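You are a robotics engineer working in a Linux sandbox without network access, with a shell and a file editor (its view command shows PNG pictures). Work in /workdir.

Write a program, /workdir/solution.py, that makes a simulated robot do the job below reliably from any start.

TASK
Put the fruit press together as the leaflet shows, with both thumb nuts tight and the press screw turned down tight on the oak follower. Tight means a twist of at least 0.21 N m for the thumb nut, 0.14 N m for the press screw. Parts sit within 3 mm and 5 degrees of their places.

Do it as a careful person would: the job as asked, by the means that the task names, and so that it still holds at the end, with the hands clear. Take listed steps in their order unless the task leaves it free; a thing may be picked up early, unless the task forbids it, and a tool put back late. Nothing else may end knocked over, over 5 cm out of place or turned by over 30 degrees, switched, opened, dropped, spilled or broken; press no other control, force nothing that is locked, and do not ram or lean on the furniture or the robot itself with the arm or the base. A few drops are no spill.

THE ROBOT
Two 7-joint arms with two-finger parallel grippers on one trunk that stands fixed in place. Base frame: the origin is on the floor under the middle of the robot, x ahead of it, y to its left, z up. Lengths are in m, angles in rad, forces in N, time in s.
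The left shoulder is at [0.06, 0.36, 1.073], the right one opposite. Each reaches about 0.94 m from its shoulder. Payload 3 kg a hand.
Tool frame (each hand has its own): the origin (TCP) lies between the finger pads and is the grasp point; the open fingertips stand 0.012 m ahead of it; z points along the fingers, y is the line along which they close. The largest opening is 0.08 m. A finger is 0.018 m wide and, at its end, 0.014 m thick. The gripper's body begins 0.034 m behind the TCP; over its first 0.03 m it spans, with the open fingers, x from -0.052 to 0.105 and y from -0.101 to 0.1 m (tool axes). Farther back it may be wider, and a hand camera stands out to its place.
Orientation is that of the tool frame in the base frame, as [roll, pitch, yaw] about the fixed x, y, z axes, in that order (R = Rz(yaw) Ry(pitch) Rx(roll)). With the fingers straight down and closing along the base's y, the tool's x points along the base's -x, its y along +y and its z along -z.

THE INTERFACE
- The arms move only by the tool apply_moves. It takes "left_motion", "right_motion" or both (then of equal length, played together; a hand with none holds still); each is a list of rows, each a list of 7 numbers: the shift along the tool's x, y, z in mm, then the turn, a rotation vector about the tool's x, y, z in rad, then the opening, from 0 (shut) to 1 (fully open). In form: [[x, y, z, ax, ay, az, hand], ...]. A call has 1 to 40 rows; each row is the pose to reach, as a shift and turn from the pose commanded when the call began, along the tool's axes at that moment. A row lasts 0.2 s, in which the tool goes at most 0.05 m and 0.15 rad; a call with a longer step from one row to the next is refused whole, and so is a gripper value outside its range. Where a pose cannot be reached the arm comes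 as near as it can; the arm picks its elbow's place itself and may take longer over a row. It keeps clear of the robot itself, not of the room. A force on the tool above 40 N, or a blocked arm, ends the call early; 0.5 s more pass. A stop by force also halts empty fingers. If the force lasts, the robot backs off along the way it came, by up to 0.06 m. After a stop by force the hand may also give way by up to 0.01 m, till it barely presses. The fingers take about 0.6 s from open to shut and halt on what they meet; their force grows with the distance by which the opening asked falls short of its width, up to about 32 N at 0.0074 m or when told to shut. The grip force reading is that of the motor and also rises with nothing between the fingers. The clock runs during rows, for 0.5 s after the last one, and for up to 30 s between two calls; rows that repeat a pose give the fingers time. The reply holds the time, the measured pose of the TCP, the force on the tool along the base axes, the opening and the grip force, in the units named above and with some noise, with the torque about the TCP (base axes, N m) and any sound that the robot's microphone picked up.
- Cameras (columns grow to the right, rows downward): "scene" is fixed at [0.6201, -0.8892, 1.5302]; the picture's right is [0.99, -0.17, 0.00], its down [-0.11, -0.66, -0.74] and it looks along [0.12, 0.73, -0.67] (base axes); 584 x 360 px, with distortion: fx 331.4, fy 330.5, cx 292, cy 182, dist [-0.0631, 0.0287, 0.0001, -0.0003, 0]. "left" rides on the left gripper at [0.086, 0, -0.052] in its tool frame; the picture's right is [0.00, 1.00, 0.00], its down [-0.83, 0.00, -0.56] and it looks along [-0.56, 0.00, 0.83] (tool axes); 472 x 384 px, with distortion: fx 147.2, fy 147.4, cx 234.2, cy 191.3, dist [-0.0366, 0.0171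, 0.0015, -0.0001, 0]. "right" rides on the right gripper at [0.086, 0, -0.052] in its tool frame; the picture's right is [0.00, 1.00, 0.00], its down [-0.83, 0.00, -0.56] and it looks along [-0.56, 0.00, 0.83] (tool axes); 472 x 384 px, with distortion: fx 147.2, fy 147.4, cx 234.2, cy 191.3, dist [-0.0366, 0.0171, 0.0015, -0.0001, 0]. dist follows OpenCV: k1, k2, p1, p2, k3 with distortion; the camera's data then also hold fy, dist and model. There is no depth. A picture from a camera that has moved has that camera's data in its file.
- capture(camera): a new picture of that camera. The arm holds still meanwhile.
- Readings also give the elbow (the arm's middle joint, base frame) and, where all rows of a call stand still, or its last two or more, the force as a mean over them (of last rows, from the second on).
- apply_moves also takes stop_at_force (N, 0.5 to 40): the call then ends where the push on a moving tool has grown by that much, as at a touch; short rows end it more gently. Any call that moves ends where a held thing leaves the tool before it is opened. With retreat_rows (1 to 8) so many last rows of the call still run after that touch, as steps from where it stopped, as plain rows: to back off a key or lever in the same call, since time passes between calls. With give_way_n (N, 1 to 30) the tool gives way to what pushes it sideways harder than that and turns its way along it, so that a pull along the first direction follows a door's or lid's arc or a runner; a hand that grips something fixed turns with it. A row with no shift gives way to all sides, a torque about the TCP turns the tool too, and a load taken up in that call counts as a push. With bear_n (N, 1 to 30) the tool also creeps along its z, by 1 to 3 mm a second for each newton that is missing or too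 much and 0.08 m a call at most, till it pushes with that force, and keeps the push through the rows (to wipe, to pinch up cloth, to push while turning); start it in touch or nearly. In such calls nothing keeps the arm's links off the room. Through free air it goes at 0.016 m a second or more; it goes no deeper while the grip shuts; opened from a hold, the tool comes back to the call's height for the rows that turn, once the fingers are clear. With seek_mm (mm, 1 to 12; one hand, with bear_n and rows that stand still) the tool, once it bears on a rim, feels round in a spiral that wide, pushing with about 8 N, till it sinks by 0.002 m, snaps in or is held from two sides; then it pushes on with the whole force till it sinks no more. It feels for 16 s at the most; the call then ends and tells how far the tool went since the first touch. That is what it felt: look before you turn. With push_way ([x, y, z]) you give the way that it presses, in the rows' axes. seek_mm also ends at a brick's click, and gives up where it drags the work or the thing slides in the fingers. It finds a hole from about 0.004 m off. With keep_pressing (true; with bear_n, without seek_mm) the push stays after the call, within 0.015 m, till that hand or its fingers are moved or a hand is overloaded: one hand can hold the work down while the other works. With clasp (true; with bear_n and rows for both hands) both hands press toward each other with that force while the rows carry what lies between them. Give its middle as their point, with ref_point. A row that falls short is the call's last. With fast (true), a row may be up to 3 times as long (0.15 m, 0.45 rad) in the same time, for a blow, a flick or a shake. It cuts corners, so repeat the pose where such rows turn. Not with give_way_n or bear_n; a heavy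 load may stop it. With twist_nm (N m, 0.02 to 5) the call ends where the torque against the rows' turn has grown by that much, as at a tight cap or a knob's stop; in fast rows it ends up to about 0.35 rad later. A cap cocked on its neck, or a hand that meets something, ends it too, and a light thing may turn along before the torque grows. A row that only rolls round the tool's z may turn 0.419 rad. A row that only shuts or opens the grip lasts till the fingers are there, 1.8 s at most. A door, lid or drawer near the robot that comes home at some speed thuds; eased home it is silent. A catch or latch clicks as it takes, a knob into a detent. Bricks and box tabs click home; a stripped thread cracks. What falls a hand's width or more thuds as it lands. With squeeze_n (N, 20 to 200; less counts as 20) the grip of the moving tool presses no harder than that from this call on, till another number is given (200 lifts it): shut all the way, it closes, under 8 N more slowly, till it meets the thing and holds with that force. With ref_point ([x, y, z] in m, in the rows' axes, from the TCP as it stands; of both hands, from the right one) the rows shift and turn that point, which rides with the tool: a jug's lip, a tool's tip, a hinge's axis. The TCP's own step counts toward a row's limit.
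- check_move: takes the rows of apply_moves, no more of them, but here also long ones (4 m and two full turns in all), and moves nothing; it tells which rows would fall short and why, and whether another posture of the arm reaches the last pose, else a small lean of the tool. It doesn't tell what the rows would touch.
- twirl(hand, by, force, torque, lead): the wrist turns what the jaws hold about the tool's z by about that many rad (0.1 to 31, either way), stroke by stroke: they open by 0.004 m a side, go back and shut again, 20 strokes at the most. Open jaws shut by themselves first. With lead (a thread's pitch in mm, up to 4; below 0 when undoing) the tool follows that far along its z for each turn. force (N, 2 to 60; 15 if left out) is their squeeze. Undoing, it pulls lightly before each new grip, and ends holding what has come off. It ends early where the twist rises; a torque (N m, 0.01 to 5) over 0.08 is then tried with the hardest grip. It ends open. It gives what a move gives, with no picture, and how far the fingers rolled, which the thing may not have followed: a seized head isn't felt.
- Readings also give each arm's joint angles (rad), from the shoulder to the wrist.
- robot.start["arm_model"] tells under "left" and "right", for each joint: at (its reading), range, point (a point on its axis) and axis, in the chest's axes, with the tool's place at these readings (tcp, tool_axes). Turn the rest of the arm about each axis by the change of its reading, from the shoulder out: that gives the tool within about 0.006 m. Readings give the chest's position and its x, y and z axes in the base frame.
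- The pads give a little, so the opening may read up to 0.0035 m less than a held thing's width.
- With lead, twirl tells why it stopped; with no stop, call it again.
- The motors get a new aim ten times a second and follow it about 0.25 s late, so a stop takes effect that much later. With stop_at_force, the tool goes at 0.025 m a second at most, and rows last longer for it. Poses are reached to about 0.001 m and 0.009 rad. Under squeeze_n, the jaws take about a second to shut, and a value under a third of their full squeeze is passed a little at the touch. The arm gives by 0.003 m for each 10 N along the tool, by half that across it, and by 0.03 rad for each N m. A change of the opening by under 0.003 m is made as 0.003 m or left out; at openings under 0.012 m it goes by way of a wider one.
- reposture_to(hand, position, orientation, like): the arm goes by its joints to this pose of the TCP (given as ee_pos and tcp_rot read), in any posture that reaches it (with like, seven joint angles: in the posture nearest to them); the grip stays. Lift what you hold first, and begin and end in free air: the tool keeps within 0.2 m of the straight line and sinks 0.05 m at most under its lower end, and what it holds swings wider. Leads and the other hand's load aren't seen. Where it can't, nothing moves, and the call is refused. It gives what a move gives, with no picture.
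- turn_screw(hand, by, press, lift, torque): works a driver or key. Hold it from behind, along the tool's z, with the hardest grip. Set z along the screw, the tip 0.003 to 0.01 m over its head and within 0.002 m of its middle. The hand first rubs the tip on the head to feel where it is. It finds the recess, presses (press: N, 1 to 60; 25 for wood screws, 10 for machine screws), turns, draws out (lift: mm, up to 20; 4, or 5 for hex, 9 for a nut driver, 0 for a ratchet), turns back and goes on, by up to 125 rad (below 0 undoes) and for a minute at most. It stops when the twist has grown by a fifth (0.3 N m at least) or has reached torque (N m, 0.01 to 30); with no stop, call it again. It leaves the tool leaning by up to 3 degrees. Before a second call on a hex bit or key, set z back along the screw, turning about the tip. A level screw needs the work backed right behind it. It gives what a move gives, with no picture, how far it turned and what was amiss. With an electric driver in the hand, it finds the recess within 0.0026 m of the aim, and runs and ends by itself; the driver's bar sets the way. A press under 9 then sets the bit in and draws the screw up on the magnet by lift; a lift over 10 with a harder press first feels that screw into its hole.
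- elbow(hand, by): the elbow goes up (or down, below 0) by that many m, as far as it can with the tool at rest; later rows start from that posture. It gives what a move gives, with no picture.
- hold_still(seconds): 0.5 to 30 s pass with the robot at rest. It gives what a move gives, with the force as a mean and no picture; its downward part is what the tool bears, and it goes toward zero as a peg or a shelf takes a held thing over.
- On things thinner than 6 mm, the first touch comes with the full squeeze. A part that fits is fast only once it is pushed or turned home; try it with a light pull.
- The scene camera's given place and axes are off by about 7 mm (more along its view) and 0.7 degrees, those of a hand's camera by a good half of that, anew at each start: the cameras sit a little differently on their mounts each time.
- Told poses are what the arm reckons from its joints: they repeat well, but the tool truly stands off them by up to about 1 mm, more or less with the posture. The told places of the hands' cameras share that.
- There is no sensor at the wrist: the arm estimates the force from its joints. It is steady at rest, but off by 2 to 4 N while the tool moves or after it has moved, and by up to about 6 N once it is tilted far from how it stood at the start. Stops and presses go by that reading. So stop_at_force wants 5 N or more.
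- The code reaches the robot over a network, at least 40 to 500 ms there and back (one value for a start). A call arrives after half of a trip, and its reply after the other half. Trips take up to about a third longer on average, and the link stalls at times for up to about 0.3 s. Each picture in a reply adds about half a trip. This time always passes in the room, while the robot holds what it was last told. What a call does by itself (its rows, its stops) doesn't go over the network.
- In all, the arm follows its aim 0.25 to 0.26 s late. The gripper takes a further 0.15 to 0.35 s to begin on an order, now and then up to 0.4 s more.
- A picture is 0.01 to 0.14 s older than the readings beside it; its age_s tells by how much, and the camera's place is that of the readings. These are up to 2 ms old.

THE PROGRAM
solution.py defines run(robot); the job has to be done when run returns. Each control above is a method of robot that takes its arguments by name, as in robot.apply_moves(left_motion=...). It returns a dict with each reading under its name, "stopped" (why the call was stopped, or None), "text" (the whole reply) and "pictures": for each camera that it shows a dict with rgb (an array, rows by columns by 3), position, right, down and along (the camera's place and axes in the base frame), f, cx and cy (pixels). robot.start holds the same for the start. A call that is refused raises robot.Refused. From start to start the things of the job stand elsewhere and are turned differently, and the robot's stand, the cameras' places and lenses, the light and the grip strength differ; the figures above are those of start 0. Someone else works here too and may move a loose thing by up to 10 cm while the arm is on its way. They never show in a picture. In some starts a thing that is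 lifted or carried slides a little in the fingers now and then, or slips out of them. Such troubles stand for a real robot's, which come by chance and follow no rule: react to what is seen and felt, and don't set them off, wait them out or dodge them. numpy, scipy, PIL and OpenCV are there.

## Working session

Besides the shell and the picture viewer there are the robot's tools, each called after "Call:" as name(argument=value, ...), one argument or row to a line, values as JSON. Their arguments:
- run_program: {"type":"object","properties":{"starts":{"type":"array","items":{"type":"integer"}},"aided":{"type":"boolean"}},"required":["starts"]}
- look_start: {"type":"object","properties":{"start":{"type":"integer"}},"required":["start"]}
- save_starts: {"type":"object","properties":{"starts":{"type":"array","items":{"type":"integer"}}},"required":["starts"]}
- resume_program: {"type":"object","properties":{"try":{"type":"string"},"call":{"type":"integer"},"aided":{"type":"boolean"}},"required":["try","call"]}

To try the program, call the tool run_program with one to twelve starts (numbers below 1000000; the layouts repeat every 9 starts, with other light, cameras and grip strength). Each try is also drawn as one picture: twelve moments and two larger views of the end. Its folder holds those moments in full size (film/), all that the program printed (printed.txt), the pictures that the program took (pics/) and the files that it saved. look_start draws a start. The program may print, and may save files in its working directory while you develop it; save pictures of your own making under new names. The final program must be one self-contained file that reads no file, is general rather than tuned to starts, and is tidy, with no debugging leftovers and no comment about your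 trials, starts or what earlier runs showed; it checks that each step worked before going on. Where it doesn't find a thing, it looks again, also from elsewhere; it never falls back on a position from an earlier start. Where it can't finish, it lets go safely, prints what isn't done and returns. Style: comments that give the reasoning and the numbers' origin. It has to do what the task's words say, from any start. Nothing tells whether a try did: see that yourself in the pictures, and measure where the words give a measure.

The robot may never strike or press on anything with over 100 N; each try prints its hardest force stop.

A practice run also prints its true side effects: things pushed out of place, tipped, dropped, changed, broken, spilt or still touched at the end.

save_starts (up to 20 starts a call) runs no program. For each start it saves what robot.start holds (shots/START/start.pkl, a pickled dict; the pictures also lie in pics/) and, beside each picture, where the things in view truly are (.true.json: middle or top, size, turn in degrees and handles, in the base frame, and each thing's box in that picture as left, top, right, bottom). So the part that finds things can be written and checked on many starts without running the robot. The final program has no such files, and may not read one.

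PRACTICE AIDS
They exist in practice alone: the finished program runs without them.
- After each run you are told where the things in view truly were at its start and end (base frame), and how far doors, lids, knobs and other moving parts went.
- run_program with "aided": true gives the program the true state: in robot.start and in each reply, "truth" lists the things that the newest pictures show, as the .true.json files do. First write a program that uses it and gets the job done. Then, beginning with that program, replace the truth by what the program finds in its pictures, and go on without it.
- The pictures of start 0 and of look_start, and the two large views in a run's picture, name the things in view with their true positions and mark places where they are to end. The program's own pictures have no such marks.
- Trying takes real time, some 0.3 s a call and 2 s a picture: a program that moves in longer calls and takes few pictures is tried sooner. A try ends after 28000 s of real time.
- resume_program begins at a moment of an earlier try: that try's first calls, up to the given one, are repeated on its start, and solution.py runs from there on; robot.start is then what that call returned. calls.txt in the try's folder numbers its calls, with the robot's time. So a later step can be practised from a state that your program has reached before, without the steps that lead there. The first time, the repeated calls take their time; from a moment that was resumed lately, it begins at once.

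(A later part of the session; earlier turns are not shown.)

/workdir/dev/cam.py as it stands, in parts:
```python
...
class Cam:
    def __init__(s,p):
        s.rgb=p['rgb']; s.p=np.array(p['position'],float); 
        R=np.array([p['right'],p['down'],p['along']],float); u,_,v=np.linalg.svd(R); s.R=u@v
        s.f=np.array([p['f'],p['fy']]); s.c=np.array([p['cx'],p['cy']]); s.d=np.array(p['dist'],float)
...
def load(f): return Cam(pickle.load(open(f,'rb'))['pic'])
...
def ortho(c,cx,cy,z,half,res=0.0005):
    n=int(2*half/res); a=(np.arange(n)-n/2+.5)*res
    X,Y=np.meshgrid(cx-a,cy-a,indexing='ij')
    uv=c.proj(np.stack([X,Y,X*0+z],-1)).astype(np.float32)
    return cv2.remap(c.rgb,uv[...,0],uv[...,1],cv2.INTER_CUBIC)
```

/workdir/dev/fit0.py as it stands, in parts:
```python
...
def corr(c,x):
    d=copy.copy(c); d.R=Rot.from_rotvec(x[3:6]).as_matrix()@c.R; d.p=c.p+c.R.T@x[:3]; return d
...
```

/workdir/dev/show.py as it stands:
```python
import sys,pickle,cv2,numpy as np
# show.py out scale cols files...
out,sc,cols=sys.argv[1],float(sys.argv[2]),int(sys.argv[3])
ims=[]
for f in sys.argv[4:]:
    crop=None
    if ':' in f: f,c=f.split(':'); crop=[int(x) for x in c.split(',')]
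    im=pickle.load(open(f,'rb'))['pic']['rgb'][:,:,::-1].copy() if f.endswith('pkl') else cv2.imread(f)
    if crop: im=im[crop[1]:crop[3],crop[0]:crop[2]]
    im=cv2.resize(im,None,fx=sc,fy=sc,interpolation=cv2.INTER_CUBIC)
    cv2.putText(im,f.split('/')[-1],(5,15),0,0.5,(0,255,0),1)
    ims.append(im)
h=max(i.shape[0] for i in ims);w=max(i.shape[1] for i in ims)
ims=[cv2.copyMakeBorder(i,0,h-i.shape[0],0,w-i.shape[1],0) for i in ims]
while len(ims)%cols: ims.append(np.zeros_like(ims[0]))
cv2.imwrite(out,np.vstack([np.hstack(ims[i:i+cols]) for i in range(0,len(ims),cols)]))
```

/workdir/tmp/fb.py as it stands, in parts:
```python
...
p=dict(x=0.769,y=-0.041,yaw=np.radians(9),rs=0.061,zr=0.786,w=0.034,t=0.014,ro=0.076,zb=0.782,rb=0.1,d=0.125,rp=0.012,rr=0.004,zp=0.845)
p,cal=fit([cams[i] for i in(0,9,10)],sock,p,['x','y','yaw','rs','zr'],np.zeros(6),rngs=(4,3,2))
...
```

Call:
resume_program(
  try="017_start0",
  call=348,
)

```text
start 0: the program ran to its end; ended at 868 s after 16 calls; force stops 0; side effects: none; picture: runs/018_start0/film.png
truly, at the start (base frame, m): press base middle [0.753, -0.043, 0.843], turned -81.0 degrees; pierced drain disc middle [0.91, 0.425, 0.748], turned -96.0 degrees; basket stave middle [0.627, 0.289, 0.8], turned -99.0 degrees; basket stave middle [0.616, 0.228, 0.8], turned -99.0 degrees; basket stave middle [0.678, 0.281, 0.8], turned -99.0 degrees; basket stave middle [0.668, 0.22, 0.8], turned -99.0 degrees; basket stave middle [0.729, 0.272, 0.8], turned -99.0 degrees; basket stave middle [0.719, 0.211, 0.8], turned -99.0 degrees; basket stave middle [0.631, -0.271, 0.8], turned -84.0 degrees; basket stave middle [0.638, -0.333, 0.8], turned -84.0 degrees; basket stave middle [0.683, -0.266,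 0.8], turned -84.0 degrees; basket stave middle [0.689, -0.327, 0.8], turned -84.0 degrees; basket stave middle [0.734, -0.26, 0.8], turned -84.0 degrees; black hoop middle [0.88, 0.216, 0.75], turned -91.0 degrees; oak follower middle [0.87, -0.297, 0.799], turned -83.0 degrees; red crossbar middle [0.838, -0.424, 0.753], turned 0.0 degrees
truly, at the end (base frame, m): press base middle [0.668, -0.047, 0.843], turned -79.0 degrees; basket stave middle [0.631, -0.004, 0.822], turned -128.0 degrees; basket stave middle [0.66, 0.018, 0.822], turned 20.0 degrees; basket stave middle [0.617, -0.039, 0.822], turned -95.0 degrees; basket stave middle [0.73, 0.002, 0.822], turned -46.0 degrees; basket stave middle [0.624, -0.075, 0.822], turned -63.0 degrees; basket stave middle [0.698, 0.02, 0.822], turned -13.0 degrees; basket stave middle [0.744, -0.068, 0.822], turned -111.0 degrees; basket stave middle [0.686, -0.11, 0.822], turned -177.0 degrees; basket stave middle [0.721, -0.097, 0.823], turned -144.0 degrees; basket stave middle [0.747, -0.032, 0.822], turned -78.0 degrees; basket stave middle [0.65, -0.102, 0.822], turned 150.0 degrees; black hoop middle [0.683, -0.044, 0.868], turned -105.0 degrees; oak follower middle [0.682, -0.044, 0.847], turned -71.0 degrees; red crossbar middle [0.683, -0.045, 0.925], turned 102.0 degrees; spacer sleeve middle [0.657, 0.078, 0.876], turned -111.0 degrees
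twirl 836.4 [0.6824, -0.0448, 1.0021] [3.14, 0.005, 0.071] [0.8, 0.3, 0.6] [-0.01, 0.3, 0.09] 0.0653 0.2 the twist at the wrist rose to the torque asked for
{'stopped': 'the twist at the wrist rose to the torque asked for', 'time': 836.4, 'stops so far': '1, the hardest at 56 N', 'fingers rolled': 8.587, 'strokes': 5}
twirl 849.2 [0.6825, -0.0448, 1.002] [-3.141, 0.003, -0.021] [0.3, 1.6, 0.7] [-0.13, 0.09, 0.01] 0.0644 0.2 the twist at the wrist rose to the torque asked for
{'stopped': 'the twist at the wrist rose to the torque asked for', 'time': 849.2, 'stops so far': '1, the hardest at 56 N', 'fingers rolled': 0.035, 'strokes': 2}
```

```bash
cd /workdir; r=runs/018_start0; python dev/show.py tmp/a.png 1.7 4 $(for f in $r/c7*.pkl $r/e?.pkl; do echo $f:100,60,370,300; done);  tail -4 $r/calls.txt | tr '\n' ';'
```

```text
361 864.3 s apply_moves;362 865.9 s apply_moves;363 866.1 s capture;364 867.6 s apply_moves;
```

View /workdir/tmp/a.png

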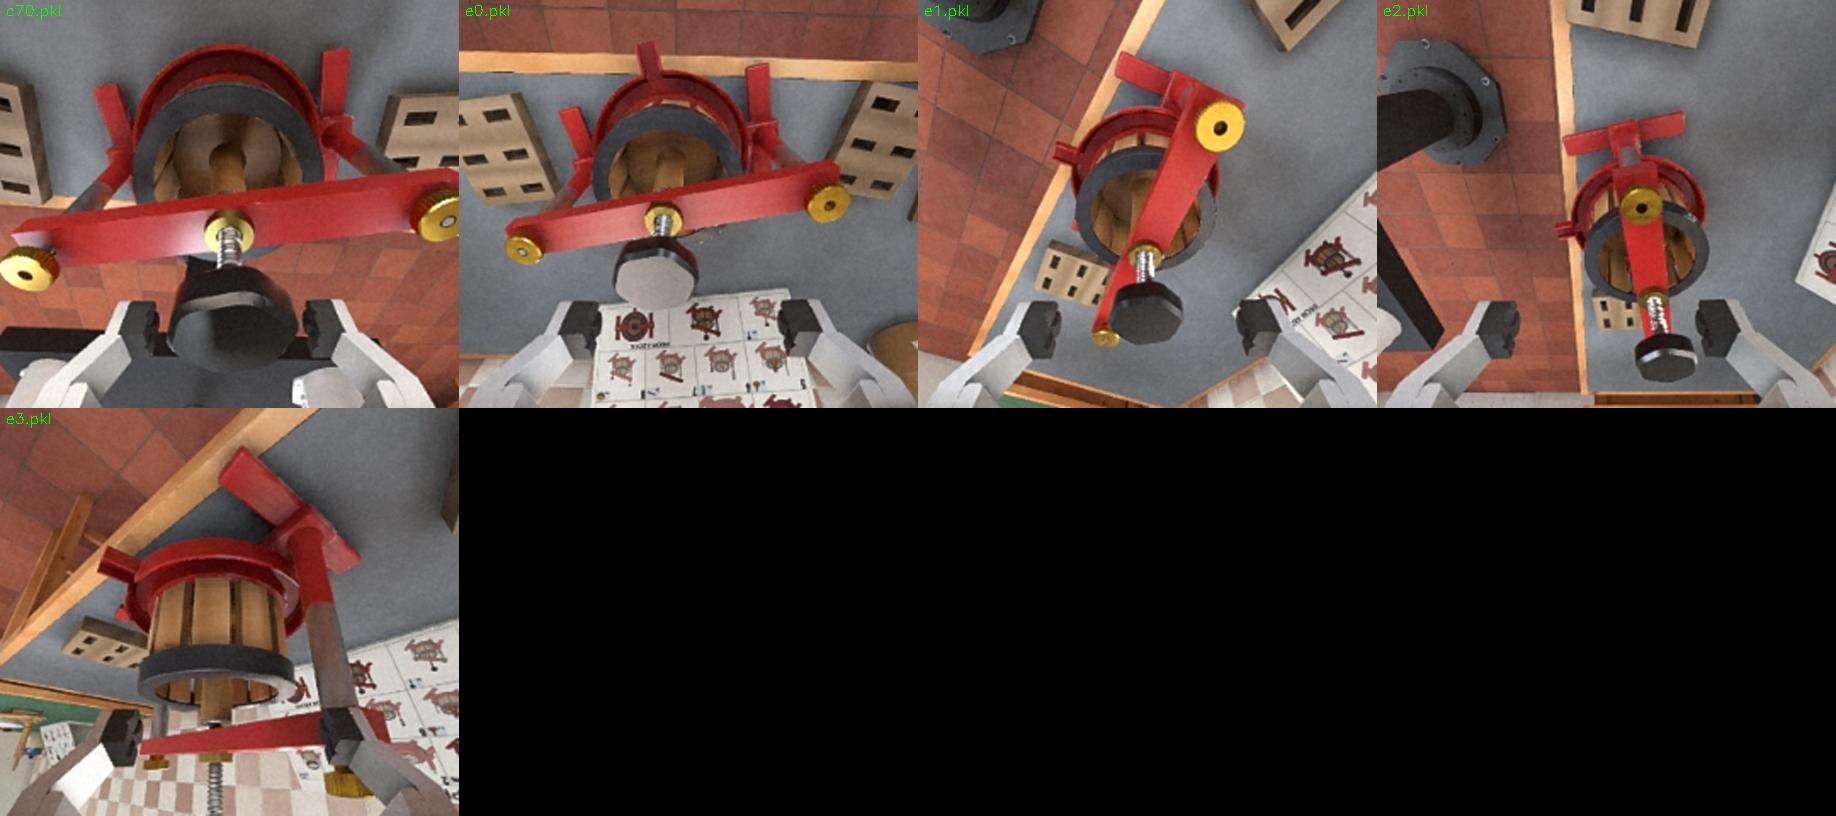

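```bash
cd /workdir; python - <<'E'
import sys; sys.path.insert(0,'dev')
from fit0 import *
pb,cr=pickle.load(open('tmp/base.pk','rb')); cl=pickle.load(open('tmp/cl.pk','rb'))
print(pb)
def O(f,cal,x,y,z,half,n=600):
    c=corr(load(f),cal); im=ortho(c,x,y,z,half,2*half/n)[:n,:n,::-1].copy(); return cv2.resize(im,(n,n))
def S(f,x0,y0,w):
    return cv2.resize(load(f).rgb[y0:y0+w,x0:x0+w,::-1],(600,600),interpolation=cv2.INTER_CUBIC)
a=[O('runs/012_start0/d0.pkl',cl,0.9103,0.4246,0.743,0.06),O('runs/017_start0/c0.pkl',cl,0.772,0.3977,0.84,0.04),O('runs/013_start0/s1a.pkl',cl,0.6728,0.25,0.77,0.11)]
b=[S('runs/018_start0/e3.pkl',180,200,110),S('runs/017_start0/c3.pkl',165,160,140),S('runs/017_start0/n3.pkl',190,180,90)]
cv2.imwrite('tmp/a.png',np.vstack([np.hstack(a),np.hstack(b)]))
E
```

```text
{'x': np.float64(0.7669270176882119), 'y': np.float64(-0.04085503401470291), 'yaw': np.float64(0.15200624121220654), 'rs': np.float64(0.06577041957566047), 'zr': np.float64(0.7885352850494424), 'w': np.float64(0.03171325336297258), 't': np.float64(0.011794425228286875), 'ro': np.float64(0.07886453582092315), 'zb': np.float64(0.7914843494587893), 'rb': np.float64(0.10239368382777207), 'd': np.float64(0.12472639305637087), 'rp': np.float64(0.010986035183957793), 'rr': np.float64(0.0038495037746326447), 'zp': np.float64(0.839358881895889)}
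```

View /workdir/tmp/a.png

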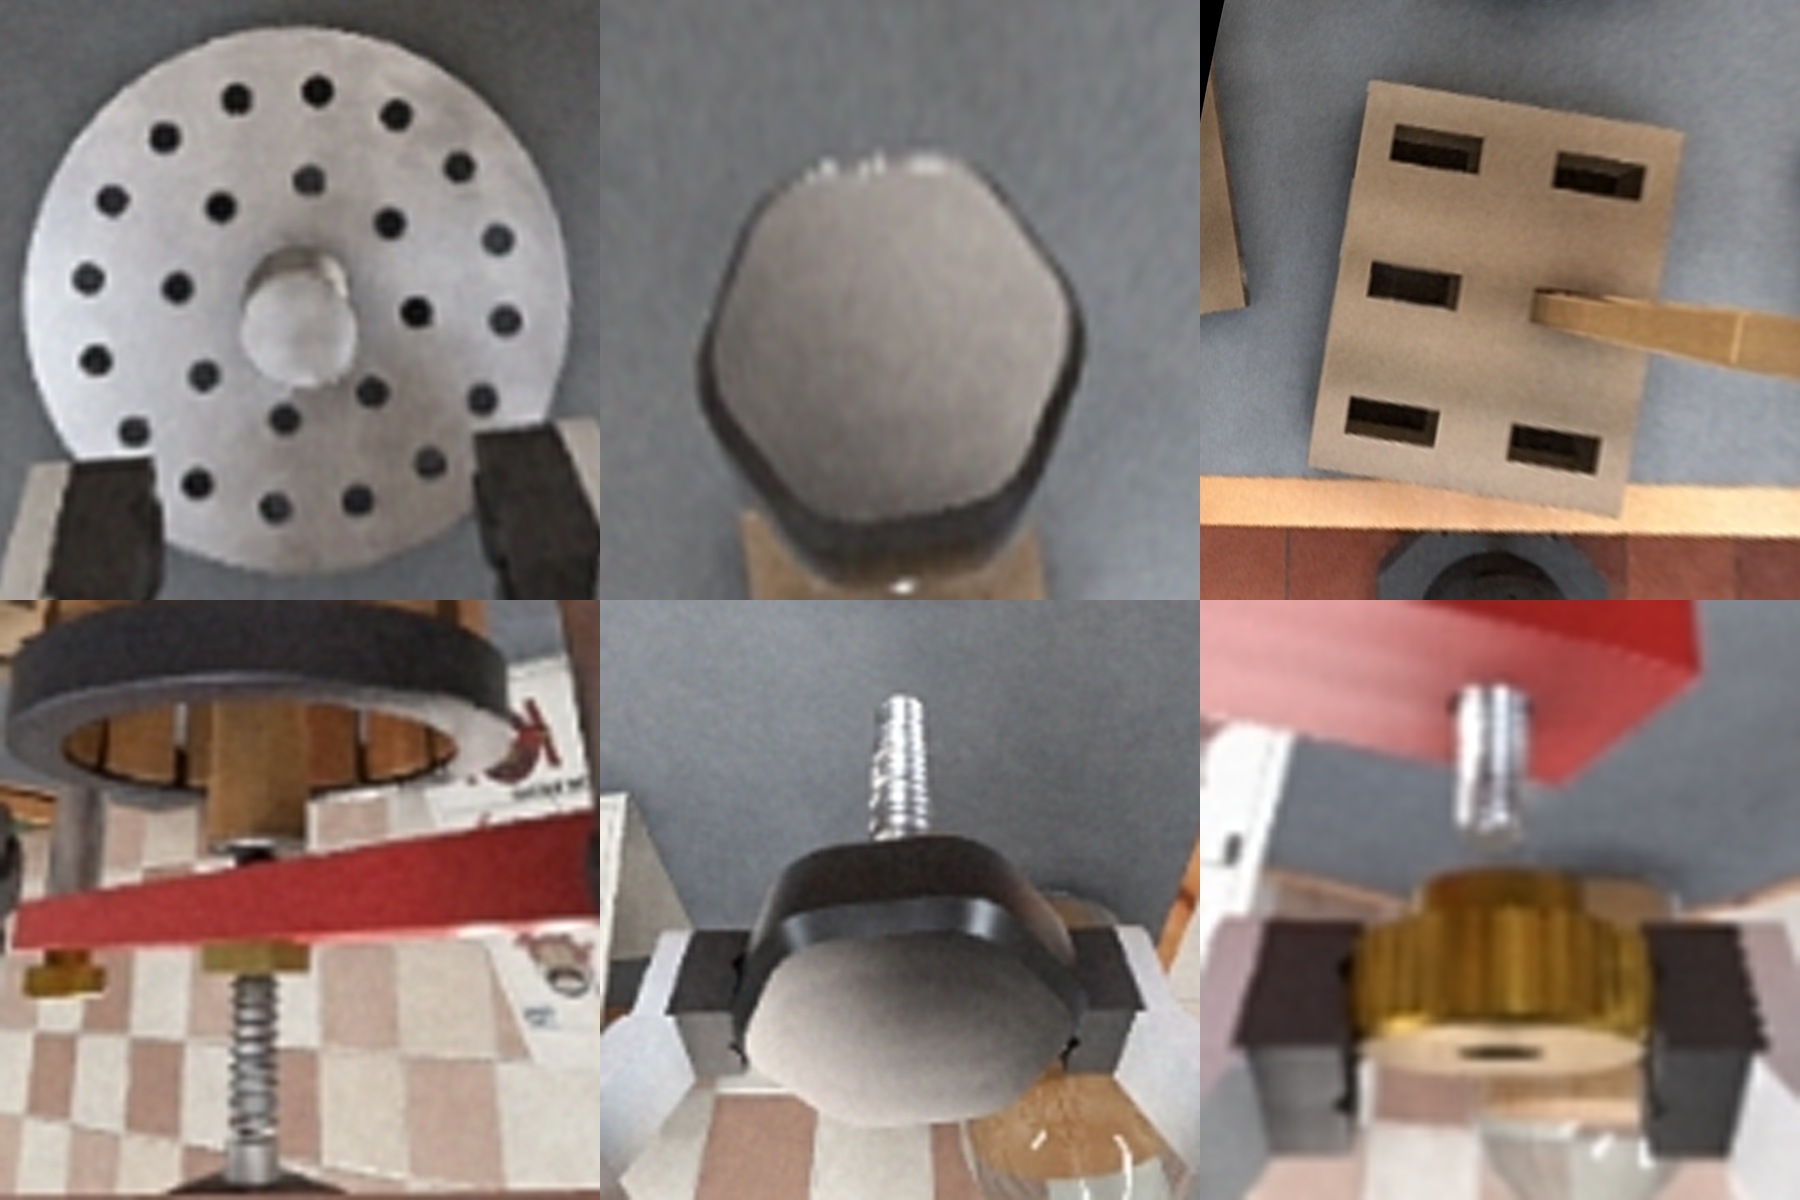

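```bash
mkdir -p /workdir/src; cd /workdir/src; cat > a_geometry.py <<'E'
"""Puts the fruit press together with two arms and their hand cameras.

Every part has a small solid model. The models serve to find the parts in the pictures, to measure
how a part sits in the fingers, and to choose grips that reach and touch nothing else.
Lengths are in m, angles in rad, forces in N. A pose is a 4 x 4 matrix.
"""
import itertools

import cv2
import numpy as np
from scipy.spatial.transform import Rotation

# ----------------------------------------------------------------------------------------------
# Poses and solids
# ----------------------------------------------------------------------------------------------

UP = np.array([0.0, 0.0, 1.0])
TURN = 2 * np.pi
SIDES = 24  # a 24-gon stays within 1 % of its circle
RED, WOOD, BRASS, GREY, HOLE = range(5)


def frame(place=(0, 0, 0), yaw=0.0, turn=None):
    """The pose at a place, turned about the upright by yaw or by a rotation vector."""
    pose = np.eye(4)
    pose[:3, :3] = Rotation.from_rotvec((0, 0, yaw) if turn is None else turn).as_matrix()
    pose[:3, 3] = place
    return pose


def inverse(pose):
    return np.linalg.inv(pose)


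def carry(pose, points):
    return np.asarray(points) @ pose[:3, :3].T + pose[:3, 3]


def shifted(pose, shift):
    return frame(shift) @ pose


def heading(angle):
    angle = np.asarray(angle, float)
    return np.stack([np.cos(angle), np.sin(angle), 0 * angle], -1)


def bearing(vector):
    return np.arctan2(vector[1], vector[0])


def length(vectors):
    return np.linalg.norm(vectors, axis=-1)


def unit(vectors):
    return vectors / np.maximum(length(vectors), 1e-12)[..., None]


def circle(radius, at=(0, 0), count=SIDES, phase=0.0):
    return radius * heading(phase + TURN * np.arange(count) / count) + [*at, 0]


def rectangle(size, at=(0, 0), yaw=0.0):
    corners = np.array([[1, 1, 0], [-1, 1, 0], [-1, -1, 0], [1, -1, 0]]) * [*size, 0] / 2
    return carry(frame([*at, 0], yaw), corners)


def along(start, end, spacing):
    """Evenly spaced points of a line, without its ends."""
    count = max(1, int(length(end - start) / spacing))
    return start + (np.arange(count)[:, None] + 0.5) / count * (end - start)


class Shape:
    """A solid made of upright prisms, with the edges and colours by which it is recognised."""

    EDGE_SPACING = 0.004  # about 4 pixels in a close view
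    SKIN_SPACING = 0.008  # as thick as the thinnest obstacle, a tie rod

    def __init__(self):
        self.hulls = np.zeros((0, SIDES + 2, 4))  # per prism its planes: inside, n . p + d < 0
        self.balls = np.zeros((0, 4))  # per prism a sphere round it
        self.skin = np.zeros((0, 3))
        self.edges = np.zeros((0, 15))  # point, tangent, the two faces' normals and widths, darkness
        self.barrels = []  # round sides, whose outline depends on the viewer
        self.spots = np.zeros((0, 4))  # point, colour

    def block(self, outline, low, high):
        """A convex prism that blocks the view and the hand but is not looked for."""
        ahead = np.roll(outline, -1, 0)
        normals = np.cross(unit(ahead - outline), UP)
        planes = np.vstack([np.c_[normals, -(normals * outline).sum(1)], [0, 0, -1, low], [0, 0, 1, -high]])
        self.hulls = np.concatenate([self.hulls, [np.resize(planes, (SIDES + 2, 4))]])
        middle = outline.mean(0)
        radius = np.hypot(length(outline - middle).max(), (high - low) / 2)
        self.balls = np.vstack([self.balls, [*middle[:2], (low + high) / 2, radius]])
        rim = np.vstack([outline] + [along(a, b, self.SKIN_SPACING) for a, b in zip(outline, ahead)])
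        rings = int(length(rim - middle).min() / self.SKIN_SPACING) + 1
        lid = np.vstack([middle + (rim - middle) * k / rings for k in range(rings)])
        levels = np.linspace(low, high, int((high - low) / self.SKIN_SPACING) + 2)
        skin = np.vstack([rim + z * UP for z in levels] + [lid + low * UP, lid + high * UP])
        _, kept = np.unique(np.round(skin / (0.6 * self.SKIN_SPACING)), axis=0, return_index=True)
        self.skin = np.vstack([self.skin, skin[kept]])
        return self

    def ring_block(self, inner, outer, low, high):
        count = 16
        inside, outside = circle(inner, count=count), circle(outer, count=count)
        for k in range(count):
            self.block(np.array([inside[k - 1], outside[k - 1], outside[k], inside[k]]), low, high)
        return self

    def add_edge(self, points, tangent, first, second, widths, dark=False):
        rows = np.zeros((len(points), 15))
        rows[:, :3], rows[:, 3:6], rows[:, 6:9], rows[:, 9:12] = points, tangent, first, second
        rows[:, 12:] = *widths, dark
        self.edges = np.vstack([self.edges, rows])

    def add_spots(self, points, colour):
        self.spots = np.vstack([self.spots, np.c_[points, np.full(len(points), colour)]])

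    def rim(self, radius, z, at=(0, 0), facing=1, side=1, widths=(1, 1), dark=False):
        """A round edge between a level face (facing up or down) and a wall (side: out or in)."""
        normals = circle(1, count=int(np.clip(TURN * radius / self.EDGE_SPACING, 16 - 10 * dark, 64)))
        self.add_edge(radius * normals + [*at, z], np.cross(UP, normals), facing * UP, side * normals, widths, dark)
        return self

    def border(self, outline, z, facing=1, side=1, widths=(1, 1), dark=False):
        for start, end in zip(outline, np.roll(outline, -1, 0)):
            tangent = unit(end - start)
            spacing = max(self.EDGE_SPACING, length(end - start) / 24)
            self.add_edge(along(start, end, spacing) + z * UP, tangent, facing * UP,
                          side * np.cross(tangent, UP), widths, dark)
        return self

    def prism(self, outline, low, high, colour):
        self.block(outline, low, high)
        sides = np.roll(outline, -1, 0) - outline
        normals, widths = np.cross(unit(sides), UP), length(sides)
        for z, facing in (low, -1), (high, 1):
            self.border(outline, z, facing, widths=(widths.min(), high - low))
            self.add_spots(0.7 * outline + 0.3 * outline.mean(0) + z * UP, colour)
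        for k, corner in enumerate(outline):
            self.add_edge(along(corner + low * UP, corner + high * UP, 2 * self.EDGE_SPACING), UP,
                          normals[k - 1], normals[k], (widths[k - 1], widths[k]))
            middle = corner + sides[k] / 2
            self.add_spots(along(middle + low * UP, middle + high * UP, 0.03), colour)
        return self

    def drum(self, radius, low, high, colour, at=(0, 0), bore=0.0):
        """A cylinder. A wide bore is left open; a narrow one is only a dark mark at its ends."""
        wide = bore > 0.02
        if wide:
            self.ring_block(bore, radius, low, high)
        else:
            self.block(circle(radius, at), low, high)
        self.barrels.append((*at, low, high, radius))
        for z, facing in (low, -1), (high, 1):
            self.rim(radius, z, at, facing, widths=(radius - bore, high - low))
            self.add_spots(circle(0.6 * radius + 0.4 * bore, at, 8) + z * UP, colour)
            if wide:
                self.rim(bore, z, at, facing, side=-1)
            elif bore:
                self.hole(bore, z, at, facing)
        for point in circle(radius, at, 6):
            self.add_spots(along(point + low * UP, point + high * UP, 0.03), colour)
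        return self

    def hole(self, radius, z, at=(0, 0), facing=1):
        self.add_spots([[*at, z]], HOLE)
        return self.rim(radius, z, at, facing, side=-1, dark=True)

    def slot(self, outline, z):
        self.add_spots([outline.mean(0) + z * UP], HOLE)
        return self.border(outline, z, side=-1, dark=True)

    def outline(self, eye, focal):
        """The edges that face an eye: points, tangents and, at holes, the way to the dark side."""
        points, tangents, first, second = np.split(self.edges[:, :12], 4, axis=1)
        sight = unit(eye - points)
        facing = np.c_[(first * sight).sum(1), (second * sight).sum(1)]
        pixels = facing * self.edges[:, 12:14] * (focal / length(eye - points))[:, None]
        # A crease within 3 pixels of the next edge cannot be told from it.
        kept = (facing.max(1) > 0) & ((facing.min(1) <= 0) | (pixels.min(1) > 3))
        rows = [np.c_[points, tangents, second * self.edges[:, 14:]][kept]]
        for x, y, low, high, radius in self.barrels:
            toward = eye[:2] - (x, y)
            if length(toward) > 1.5 * radius:
                for normal in heading(bearing(toward) + np.arccos(radius / length(toward)) * np.array([1, -1])):
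                    foot = radius * normal + (x, y, 0)
                    line = along(foot + low * UP, foot + high * UP, self.EDGE_SPACING)
                    rows.append(np.c_[line, np.tile([*UP, 0, 0, 0], (len(line), 1))])
        return np.vstack(rows)

    def hides(self, points, eye, margin):
        """Which points the shape, grown by a margin, hides from the eye."""
        sight = eye - points
        offsets = self.balls[None, :, :3] - points[:, None]
        nearest = np.clip(np.einsum('pbk,pk->pb', offsets, sight) / (sight ** 2).sum(1)[:, None], 0, 1)
        rays, prisms = np.nonzero(length(offsets - nearest[..., None] * sight[:, None]) < self.balls[:, 3] + 0.002)
        planes = self.hulls[prisms]
        outside = np.einsum('nsk,nk->ns', planes[..., :3], points[rays]) + planes[..., 3] - margin
        rate = np.einsum('nsk,nk->ns', planes[..., :3], sight[rays])
        crossing = -outside / np.where(rate == 0, 1e-12, rate)
        enters = np.where(rate < 0, crossing, 0).max(1, initial=0)
        leaves = np.where(rate >= 0, crossing, 1).min(1, initial=1)
        return np.isin(np.arange(len(points)), rays[enters < leaves])

    def gap(self, points, enough):
        """The least distance of some points from the shape; distances above 'enough' are not told."""
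        near = ((points[:, None] - self.balls[None, :, :3]) ** 2).sum(-1) < (self.balls[:, 3] + enough) ** 2
        for prism in np.flatnonzero(near.any(0)):
            planes = self.hulls[prism]
            enough = min(enough, (points[near[:, prism]] @ planes[:, :3].T + planes[:, 3]).max(1).min())
        return enough


class Thing:
    """A shape at a pose."""

    def __init__(self, name, shape, pose):
        self.name, self.shape, self.pose = name, shape, pose

    @property
    def place(self):
        return self.pose[:3, 3]

    @property
    def skin(self):
        return carry(self.pose, self.shape.skin)

    def at(self, pose):
        return Thing(self.name, self.shape, pose)
E
cat > b_parts.py <<'E'


# ----------------------------------------------------------------------------------------------
# The parts. Sizes were measured on the parts; z = 0 is the face on which a part stands.
# ----------------------------------------------------------------------------------------------

STAVES = 11
STAVE_SIZE, STAVE_HEIGHT = (0.012, 0.032), 0.105
SOCKET_RADIUS, SOCKET_TOP, WELL_FLOOR, WELL_RADIUS = 0.0658, 0.0485, 0.030, 0.056
ROD_SPAN, POST_TOP, ROD_TOP = 0.125, 0.100, 0.206
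DISC_HEIGHT, HOOP_HEIGHT, FOLLOWER_HEIGHT, SLEEVE_HEIGHT = 0.017, 0.021, 0.118, 0.072
BAR_HEIGHT, BOSS_TOP, NUT_HEIGHT, SCREW_HEIGHT = 0.018, 0.026, 0.0155, 0.096
RACK_SLOTS = [(x, y) for x in (-0.052, 0, 0.052) for y in (-0.031, 0.031)]
RACK_FLOOR, STAND_TOP = 0.008, 0.012
STAND_PEGS, STAND_SCREW, SCREW_REST = (-0.046, -0.002), 0.046, 0.004


def base_shape():
    """The axis of the basket is z, and x points away from the spout, at the first socket."""
    shape = Shape().ring_block(WELL_RADIUS, 0.079, 0.02, SOCKET_TOP).ring_block(0.099, 0.1024, 0.02, 0.0515)
    shape.block(circle(0.1), 0.02, WELL_FLOOR).rim(0.1024, 0.0515)
    shape.add_spots(np.vstack([circle(0.03, count=4), circle(0.09, count=12)]) + WELL_FLOOR * UP, RED)
    for angle in TURN * np.arange(STAVES) / STAVES:
        shape.slot(rectangle(STAVE_SIZE, SOCKET_RADIUS * heading(angle)[:2], angle), SOCKET_TOP)
    shape.block(rectangle((0.04, 0.024), (-0.113, 0)), 0.027, 0.04)
    shape.add_spots([[-0.112, 0, 0.032], [-0.125, 0, 0.032]], RED)
    for y in -ROD_SPAN, ROD_SPAN:
        shape.prism(rectangle((0.18, 0.03), (0, y)), 0, 0.01, RED)
        shape.block(rectangle((0.03, 0.04), (0, y)), 0, 0.03)
        shape.drum(0.011, 0.03, POST_TOP, RED, (0, y))
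        shape.block(circle(0.004, (0, y)), POST_TOP, ROD_TOP).barrels.append((0, y, POST_TOP, ROD_TOP, 0.004))
    return shape


def disc_shape():
    shape = Shape().drum(0.0544, 0, 0.003, GREY).drum(0.0105, 0.003, DISC_HEIGHT, GREY)
    for hole in np.vstack([circle(0.024, count=8), circle(0.042, count=16)]):
        shape.hole(0.003, 0.003, hole[:2])
    return shape


def hoop_shape():
    """A wall that goes round the staves, and on top a flange that rests on them."""
    shape = Shape().ring_block(0.0745, 0.0775, 0, HOOP_HEIGHT).ring_block(0.0607, 0.077, 0.018, HOOP_HEIGHT)
    shape.rim(0.0772, 0, facing=-1).rim(0.0772, HOOP_HEIGHT, widths=(0.016, HOOP_HEIGHT))
    shape.rim(0.0607, HOOP_HEIGHT, side=-1).barrels.append((0, 0, 0, HOOP_HEIGHT, 0.0772))
    shape.add_spots(circle(0.069, count=12) + HOOP_HEIGHT * UP, GREY)
    return shape


def bar_shape():
    shape = Shape().prism(rectangle((0.286, 0.034)), 0, BAR_HEIGHT, RED)
    shape.drum(0.015, BAR_HEIGHT, BOSS_TOP, BRASS, bore=0.007)
    for x in -ROD_SPAN, ROD_SPAN:
        shape.hole(0.0045, BAR_HEIGHT, (x, 0))
        shape.add_spots([[x * share, 0, BAR_HEIGHT] for share in (0.3, 0.55)], RED)
    return shape


def screw_shape():
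    """The knob is a hexagon, with two flats facing along y."""
    shape = Shape().drum(0.006, 0, SCREW_HEIGHT - 0.02, GREY)
    return shape.prism(circle(0.0265, count=6), SCREW_HEIGHT - 0.02, SCREW_HEIGHT - 0.002, GREY)


def rack_shape():
    shape = Shape().prism(rectangle((0.144, 0.116)), 0, 0.03, WOOD)
    for slot in RACK_SLOTS:
        shape.slot(rectangle((0.014, 0.034), slot), 0.03)
    return shape


def stand_shape():
    shape = Shape().prism(rectangle((0.14, 0.05)), 0, STAND_TOP, WOOD)
    return shape.drum(0.016, STAND_TOP, 0.035, WOOD, (STAND_SCREW, 0))


BASE, DISC, HOOP, BAR = base_shape(), disc_shape(), hoop_shape(), bar_shape()
SCREW, RACK, STAND = screw_shape(), rack_shape(), stand_shape()
STAVE = Shape().prism(rectangle(STAVE_SIZE), 0, STAVE_HEIGHT, WOOD)
FOLLOWER = Shape().drum(0.0577, 0, 0.015, WOOD).drum(0.015, 0.015, FOLLOWER_HEIGHT, WOOD)
SLEEVE = Shape().drum(0.011, 0, SLEEVE_HEIGHT, GREY, bore=0.0047)
NUT = Shape().drum(0.008, 0, 0.006, BRASS).drum(0.0147, 0.006, NUT_HEIGHT, BRASS, bore=0.004)


def hand_shape(opening):
    """The gripper with its camera and the wrist, in the tool frame, for an opening in m."""
    shape = Shape()
    for side in -1, 1:
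        shape.block(rectangle((0.018, 0.014), (0, side * (opening / 2 + 0.007))), -0.012, 0.012)
        shape.block(rectangle((0.02, 0.017), (0, side * (opening / 2 + 0.013))), -0.024, -0.012)
        shape.block(rectangle((0.02, 0.016), (0, side * (opening / 2 + 0.019))), -0.034, -0.024)
    shape.block(rectangle((0.046, 0.204)), -0.05, -0.034).block(rectangle((0.06, 0.204)), -0.115, -0.05)
    shape.block(rectangle((0.025, 0.036), (-0.0405, 0)), -0.087, -0.045)
    shape.block(rectangle((0.036, 0.03), (0.09, 0)), -0.088, -0.049)
    shape.block(rectangle((0.05, 0.03), (0.05, 0)), -0.11, -0.08)
    return shape.block(circle(0.045), -0.125, -0.1).block(circle(0.075), -0.26, -0.125)
E
cat > c_vision.py <<'E'


# ----------------------------------------------------------------------------------------------
# Seeing
# ----------------------------------------------------------------------------------------------

# Colours as log(R / G) and log(G / B) against the grey of the bench: middle and half width of each.
COLOURS = {RED: ((1.25, 0.05), (0.65, 0.3)), WOOD: ((0.33, 0.5), (0.16, 0.3)),
           BRASS: ((0.3, 1.4), (0.25, 0.8)), GREY: ((0.05, 0.05), (0.2, 0.2))}


class Eye:
    """A hand camera: how it truly sits on its mount, and what the bench's grey looks like to it."""

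    def __init__(self):
        self.correction = np.eye(4)
        self.grey = None


class View:
    """One picture, freed of distortion, with its edge and colour maps."""

    def __init__(self, picture, eye, hand):
        self.eye, self.hand = eye, hand
        self.told = frame(picture['position'])
        self.told[:3, :3] = Rotation.from_matrix(np.c_[picture['right'], picture['down'], picture['along']]).as_matrix()
        self.focal = np.array([picture['f'], picture.get('fy', picture['f'])])
        self.centre = np.array([picture['cx'], picture['cy']])
        lens = np.array([[self.focal[0], 0, self.centre[0]], [0, self.focal[1], self.centre[1]], [0, 0, 1]])
        self.size = np.array(picture['rgb'].shape[1::-1])
        maps = cv2.initUndistortRectifyMap(lens, np.array(picture.get('dist', [0.0] * 5), float), None, lens,
                                           tuple(int(n) for n in self.size), cv2.CV_32FC1)
        image = cv2.remap(picture['rgb'].astype(np.float32), *maps, cv2.INTER_CUBIC, borderMode=cv2.BORDER_REPLICATE)
        self.image = image.clip(0, 255)
        self.slope_u, self.slope_v = (cv2.Scharr(self.image, -1, *way) / 32 for way in ((1, 0), (0, 1)))
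        # The way of each edge as a doubled angle; the strength levels off above the grain's.
        uu, vv, uv = ((a * b).mean(2) for a, b in ((self.slope_u,) * 2, (self.slope_v,) * 2, (self.slope_u, self.slope_v)))
        total = uu + vv
        self.ways = np.dstack([uu - vv, 2 * uv]) / (total + 9 + 3 * np.median(total))[..., None]
        self.colours = self.colour_maps()

    def colour_maps(self):
        light = np.log(cv2.GaussianBlur(self.image, (0, 0), 0.7) + 6)
        tint = light[..., :2] - light[..., 1:]
        if self.eye.grey is None:
            # The bench is the commonest pale tint in a first view from above.
            pale = tint[:int(0.7 * len(tint))].reshape(-1, 2)
            self.eye.grey = np.median(pale[np.abs(pale).max(1) < 0.25], 0)
        maps = [1 / (1 + (((tint - self.eye.grey - middle) / width) ** 2).sum(2) ** 2)
                for middle, width in COLOURS.values()]
        level = light.mean(2)
        maps.append(np.clip((cv2.GaussianBlur(level, (0, 0), 4) - level) / 0.2, 0, 1))
        return [m.astype(np.float32) for m in maps]

    @property
    def pose(self):
        return self.told @ self.eye.correction

    def pixels(self, points):
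        """Where points in the camera's axes show, and whether they are in the picture."""
        depth = np.maximum(points[..., 2:], 1e-3)
        pixels = points[..., :2] / depth * self.focal + self.centre
        return pixels, (depth[..., 0] > 0.01) & ((pixels > 6) & (pixels < self.size - 7)).all(-1)

    @staticmethod
    def across(points, tangents):
        """Unit normals, in the picture, of edges given in the camera's axes."""
        way = unit(tangents[..., :2] * points[..., 2:] - points[..., :2] * tangents[..., 2:])
        return np.stack([-way[..., 1], way[..., 0]], -1)

    def visible(self, thing, others):
        """The edges and colour spots of a thing that nothing known hides, in the thing's own axes."""
        eye = (inverse(thing.pose) @ self.pose)[:3, 3]
        edges, spots = thing.shape.outline(eye, self.focal[0]), thing.shape.spots
        points = np.vstack([edges[:, :3], spots[:, :3]])
        seen = self.pixels(carry(inverse(self.pose) @ thing.pose, points))[1]
        seen[seen] = ~thing.shape.hides(points[seen], eye, -0.0005)
        for other in [self.hand, *others]:
            if other is not thing:
                into = inverse(other.pose)
                seen[seen] = ~other.shape.hides(carry(into @ thing.pose, points[seen]), (into @ self.pose)[:3, 3], 0.001)
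        return edges[seen[:len(edges)]], spots[seen[len(edges):]]

    def evidence(self, edges, spots, poses):
        """For many poses of a thing: the sums of edge and of colour agreement, and their counts."""
        into = (inverse(self.pose) @ poses).astype(np.float32)
        turn, shift = into[:, :3, :3].transpose(0, 2, 1), into[:, None, :3, 3]
        sums = np.zeros((4, len(poses)))
        if len(edges):
            points = edges[:, :3].astype(np.float32) @ turn + shift
            pixels, inside = self.pixels(points)
            u, v = np.moveaxis(self.across(points, edges[:, 3:6].astype(np.float32) @ turn), -1, 0)
            ways = lookup(self.ways, pixels)
            sums[0] = ((ways[..., 0] * (u * u - v * v) + ways[..., 1] * 2 * u * v) * inside).sum(1)
            sums[1] = inside.sum(1)
        for colour in np.unique(spots[:, 3]):
            pixels, inside = self.pixels(spots[spots[:, 3] == colour, :3].astype(np.float32) @ turn + shift)
            sums[2] += (lookup(self.colours[int(colour)], pixels) * inside).sum(1)
            sums[3] += inside.sum(1)
        return sums

    def find_edges(self, edges, pose, reach):
        """Looks across each edge for the picture's own: the pixels found, their normals and weights."""
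        into = inverse(self.pose) @ pose
        points = carry(into, edges[:, :3])
        pixels, _ = self.pixels(points)
        normals = self.across(points, edges[:, 3:6] @ into[:3, :3].T)
        dark = np.sign(((self.pixels(points + 1e-4 * edges[:, 6:] @ into[:3, :3].T)[0] - pixels) * normals).sum(1))
        steps = np.arange(-reach - 0.25, reach + 0.3, 0.25)
        line = pixels[:, None] + steps[:, None] * normals[:, None]
        slope = (lookup(self.slope_u, line, cv2.INTER_CUBIC) * normals[:, :1, None]
                 + lookup(self.slope_v, line, cv2.INTER_CUBIC) * normals[:, 1:, None])
        strength = np.where(dark[:, None] == 0, length(slope), -dark[:, None] * slope.sum(2) / np.sqrt(3))
        before, middle, after = strength[:, :-2], strength[:, 1:-1], strength[:, 2:]
        merit = np.where((middle >= before) & (middle > after), middle, 0) * np.exp(-(steps[1:-1] / reach) ** 2)
        best = np.arange(len(edges)), merit.argmax(1)
        bend = np.minimum(before[best] - 2 * middle[best] + after[best], -1e-6)
        offsets = steps[1:-1][best[1]] + 0.125 * np.clip((before[best] - after[best]) / bend, -1, 1)
        # Slopes under 4 grey levels a pixel are grain; from 16 on an edge counts in full.
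        weights = np.where(merit[best] > 0, np.clip((middle[best] - 4) / 12, 0, 1), 0)
        return pixels + offsets[:, None] * normals, normals, weights


def lookup(image, pixels, how=cv2.INTER_LINEAR):
    return cv2.remap(image, np.clip(pixels, -9, 9999).astype(np.float32), None, how)


def scores(views, samples, poses):
    """How well the pictures bear out each pose, from 0 to 1: edge agreement, scaled by that of colour."""
    result = []
    for chunk in np.array_split(poses, len(poses) // 2000 + 1):
        edge, edge_count, colour, colour_count = sum(view.evidence(*sample, chunk) for view, sample in zip(views, samples))
        # The added counts keep a few lucky points from passing for a whole part.
        result.append(edge / (edge_count + 5) * (0.3 + 0.7 * (colour + 0.5) / (colour_count + 1)))
    return np.concatenate(result)


def score(views, thing, others):
    return scores(views, [view.visible(thing, others) for view in views], thing.pose[None])[0]


def fit(views, thing, others, spread, pivot=None, eye_spread=(0,) * 6, reaches=(3, 2, 1.5, 1.5)):
    """Moves a thing till its edges lie on those of the pictures, and returns its pose.

    spread: how far it may plausibly shift and turn, in the axes of pivot; 0 holds that freedom.
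    eye_spread: the same for the camera on its mount, which is then corrected along with it.
    """
    pivot = frame(thing.place) if pivot is None else pivot
    spread = np.r_[spread, eye_spread]
    eye, start = views[0].eye, views[0].eye.correction
    change, pose = np.zeros(12), thing.pose
    others = [other for other in others if other is not thing]
    for reach in reaches:
        samples = [view.visible(thing.at(pose), others)[0] for view in views]
        found = [(view, edges[:, :3], *view.find_edges(edges, pose, reach))
                 for view, edges in zip(views, samples) if len(edges)]
        for _ in range(4):
            # Gauss-Newton steps in units of the spread; an edge is taken to be good to a pixel.
            normal, pull = np.eye(12), -change / np.maximum(spread, 1e-9)
            for view, points, pixels, normals, weights in found:
                into = inverse(view.pose)
                points = carry(into @ pose, points)
                misses = ((view.pixels(points)[0] - pixels) * normals).sum(1)
                slope = normals * view.focal / points[:, 2:]
                slope = np.c_[slope, -(slope * points[:, :2]).sum(1) / points[:, 2]]
                axes, origin = (into @ pivot)[:3, :3], carry(into @ pivot, change[:3])
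                rates = np.c_[slope @ axes, np.cross(points - origin, slope) @ axes, -slope, -np.cross(points, slope)] * spread
                weights = weights / (1 + (misses / (0.3 * reach)) ** 2)
                normal += rates.T @ (rates * weights[:, None])
                pull -= rates.T @ (misses * weights)
            change += np.linalg.solve(normal, pull) * spread
            pose = pivot @ frame(change[:3], turn=change[3:6]) @ inverse(pivot) @ thing.pose
            eye.correction = start @ frame(change[6:9], turn=change[9:])
    return pose


def variants(pose, pivot, *ranges):
    """A pose moved by all combinations of six ranges of shifts and turns in the axes of pivot."""
    changes = np.stack(np.meshgrid(*ranges, indexing='ij'), -1).reshape(-1, 6)
    moves = np.tile(np.eye(4), (len(changes), 1, 1))
    moves[:, :3, :3], moves[:, :3, 3] = Rotation.from_rotvec(changes[:, 3:]).as_matrix(), changes[:, :3]
    return pivot @ moves @ (inverse(pivot) @ pose)


def span(half, step):
    count = int(round(half / step))
    return step * np.arange(-count, count + 1)
E
cat > /workdir/dev/vt.py <<'E'
import sys,pickle,glob,os,time
src=''.join(open(f).read() for f in sorted(glob.glob('/workdir/src/[a-z]_*.py')))
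exec(compile(src,'all','exec'))
np.set_printoptions(suppress=True,linewidth=200,precision=4)
CAMMOUNT=np.eye(4); CAMMOUNT[:3,:3]=Rotation.from_matrix(np.c_[[0,1,0],[-0.83,0,-0.56],[-0.56,0,0.83]]).as_matrix(); CAMMOUNT[:3,3]=[0.086,0,-0.052]
_H={}
def H(o):
    if o not in _H: _H[o]=hand_shape(o)
    return _H[o]
def caleye(c):
    e=Eye(); e.correction=frame(c[:3],turn=-np.array(c[3:])); return e
def loadv(f,eye,o=0.08):
    d=pickle.load(open(f,'rb')); T=np.eye(4); T[:3,3],T[:3,:3]=d['tcp']
    return View(d['pic'],eye,Thing('hand',H(o),T))
def overlay(items,out='/workdir/tmp/a.png',cell=(600,450),cols=3,maxsc=6):
    ims=[]
    for it in items:
        v,things,others=it[:3]; label=it[3] if len(it)>3 else ''
        pts=[]
        for t in things:
            e,s=v.visible(t,others); M=inverse(v.pose)@t.pose
            pts.append((v.pixels(carry(M,e[:,:3]))[0],v.pixels(carry(M,s[:,:3]))[0]))
        allp=np.vstack([p[0] for p in pts]+[np.zeros((0,2))])
        if len(allp)==0: allp=np.array([[0,0],[472,300]])
        lo,hi=allp.min(0)-8,allp.max(0)+8; sc=min(maxsc,*(np.array(cell)/(hi-lo))); c=(lo+hi)/2
        A=np.array([[sc,0,cell[0]/2-sc*c[0]],[0,sc,cell[1]/2-sc*c[1]]])
        im=cv2.warpAffine(v.image[:,:,::-1].astype(np.uint8),A,cell,flags=cv2.INTER_CUBIC)
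        for e,s in pts:
            for u in e@A[:,:2].T+A[:,2]: cv2.circle(im,tuple((u*8).astype(int)),8,(0,255,0),-1,cv2.LINE_AA,3)
            for u in s@A[:,:2].T+A[:,2]: cv2.circle(im,tuple((u*8).astype(int)),10,(255,255,0),-1,cv2.LINE_AA,3)
        cv2.putText(im,label,(5,15),0,0.5,(0,255,255),1); ims.append(im)
    while len(ims)%cols: ims.append(ims[0]*0)
    cv2.imwrite(out,np.vstack([np.hstack(ims[i:i+cols]) for i in range(0,len(ims),cols)]))
def yawof(T): return bearing(T[:3,0])
E
cd /workdir; cat > tmp/t1.py <<'E'
exec(open('/workdir/dev/vt.py').read())
eL=caleye([-0.001,-0.0023,-0.0102,-0.0055,-0.0056,-0.007]); eR=caleye([0.0001,0.0035,-0.004,0.0065,0.0007,0.007])
L=lambda f,o=0.08: loadv(f'/workdir/runs/{f}.pkl',eL,o); R=lambda f,o=0.08: loadv(f'/workdir/runs/{f}.pkl',eR,o)
L('011_start9/ls0'); R('011_start9/rs0'); print(eL.grey,eR.grey)
FL=(0.003,0.003,0,0,0,0.05)
items=[]
def T(name,shape,x,y,z,yaw,views,others=[],sp=FL):
    t=Thing(name,shape,frame((x,y,z),yaw)); t0=time.time(); t.pose=fit(views,t,others,sp); print(name,t.place,round(yawof(t.pose),3),[round(score([v],t,others),2) for v in views],round(time.time()-t0,2))
    for v in views: items.append((v,[t],others,name))
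    return t
T('base',BASE,0.68245,-0.04414,0.74,0.1994,[R('012_start0/b1')])
T('disc',DISC,0.9103,0.4246,0.74,-0.1,[L('012_start0/d0',0.04)])
T('hoop',HOOP,0.8804,0.2157,0.74,0,[L('013_start0/h0'),L('014_start0/h3',0.036)])
T('rack',RACK,0.6728,0.25,0.74,-0.1626,[L('013_start0/h1')])
T('foll',FOLLOWER,0.8705,-0.2966,0.74,0,[R('014_start0/f1',0.056)])
T('bar',BAR,0.838,-0.4237,0.74,0,[R('014_start0/b0',0.056)])
T('nut',NUT,0.7105,-0.497,0.74,0,[R('016_start0/n0',0.048)])
T('screw',SCREW,0.772,0.3977,0.744,0.4,[L('017_start0/c0'),L('017_start0/c1')],sp=(0.003,0.003,0,0,0,0.3))
T('stand',STAND,0.7263,0.3913,0.74,0.14,[L('017_start0/c3',0.05)])
T('sleeve',SLEEVE,0.6808,0.3849,0.752,0,[L('014_start0/v10',0.036)])
overlay(items,cols=4,cell=(480,420))
E
python tmp/t1.py
```

```text
[ 0.0181 -0.017 ] [ 0.0328 -0.024 ]
base [ 0.6825 -0.0441  0.74  ] 0.199 [np.float64(0.0)] 0.02
disc [0.9103 0.4246 0.74  ] -0.1 [np.float64(0.0)] 0.01
hoop [0.8804 0.2157 0.74  ] 0.0 [np.float64(0.0), np.float64(0.0)] 0.01
rack [0.6728 0.25   0.74  ] -0.163 [np.float64(0.0)] 0.01
foll [ 0.8705 -0.2966  0.74  ] 0.0 [np.float64(0.0)] 0.01
bar [ 0.838  -0.4237  0.74  ] 0.0 [np.float64(0.0)] 0.01
nut [ 0.7105 -0.497   0.74  ] 0.0 [np.float64(0.0)] 0.01
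screw [0.772  0.3977 0.744 ] 0.4 [np.float64(0.0), np.float64(0.0)] 0.01
stand [0.7263 0.3913 0.74  ] 0.14 [np.float64(0.0)] 0.01
sleeve [0.6808 0.3849 0.752 ] 0.0 [np.float64(0.0)] 0.0
```

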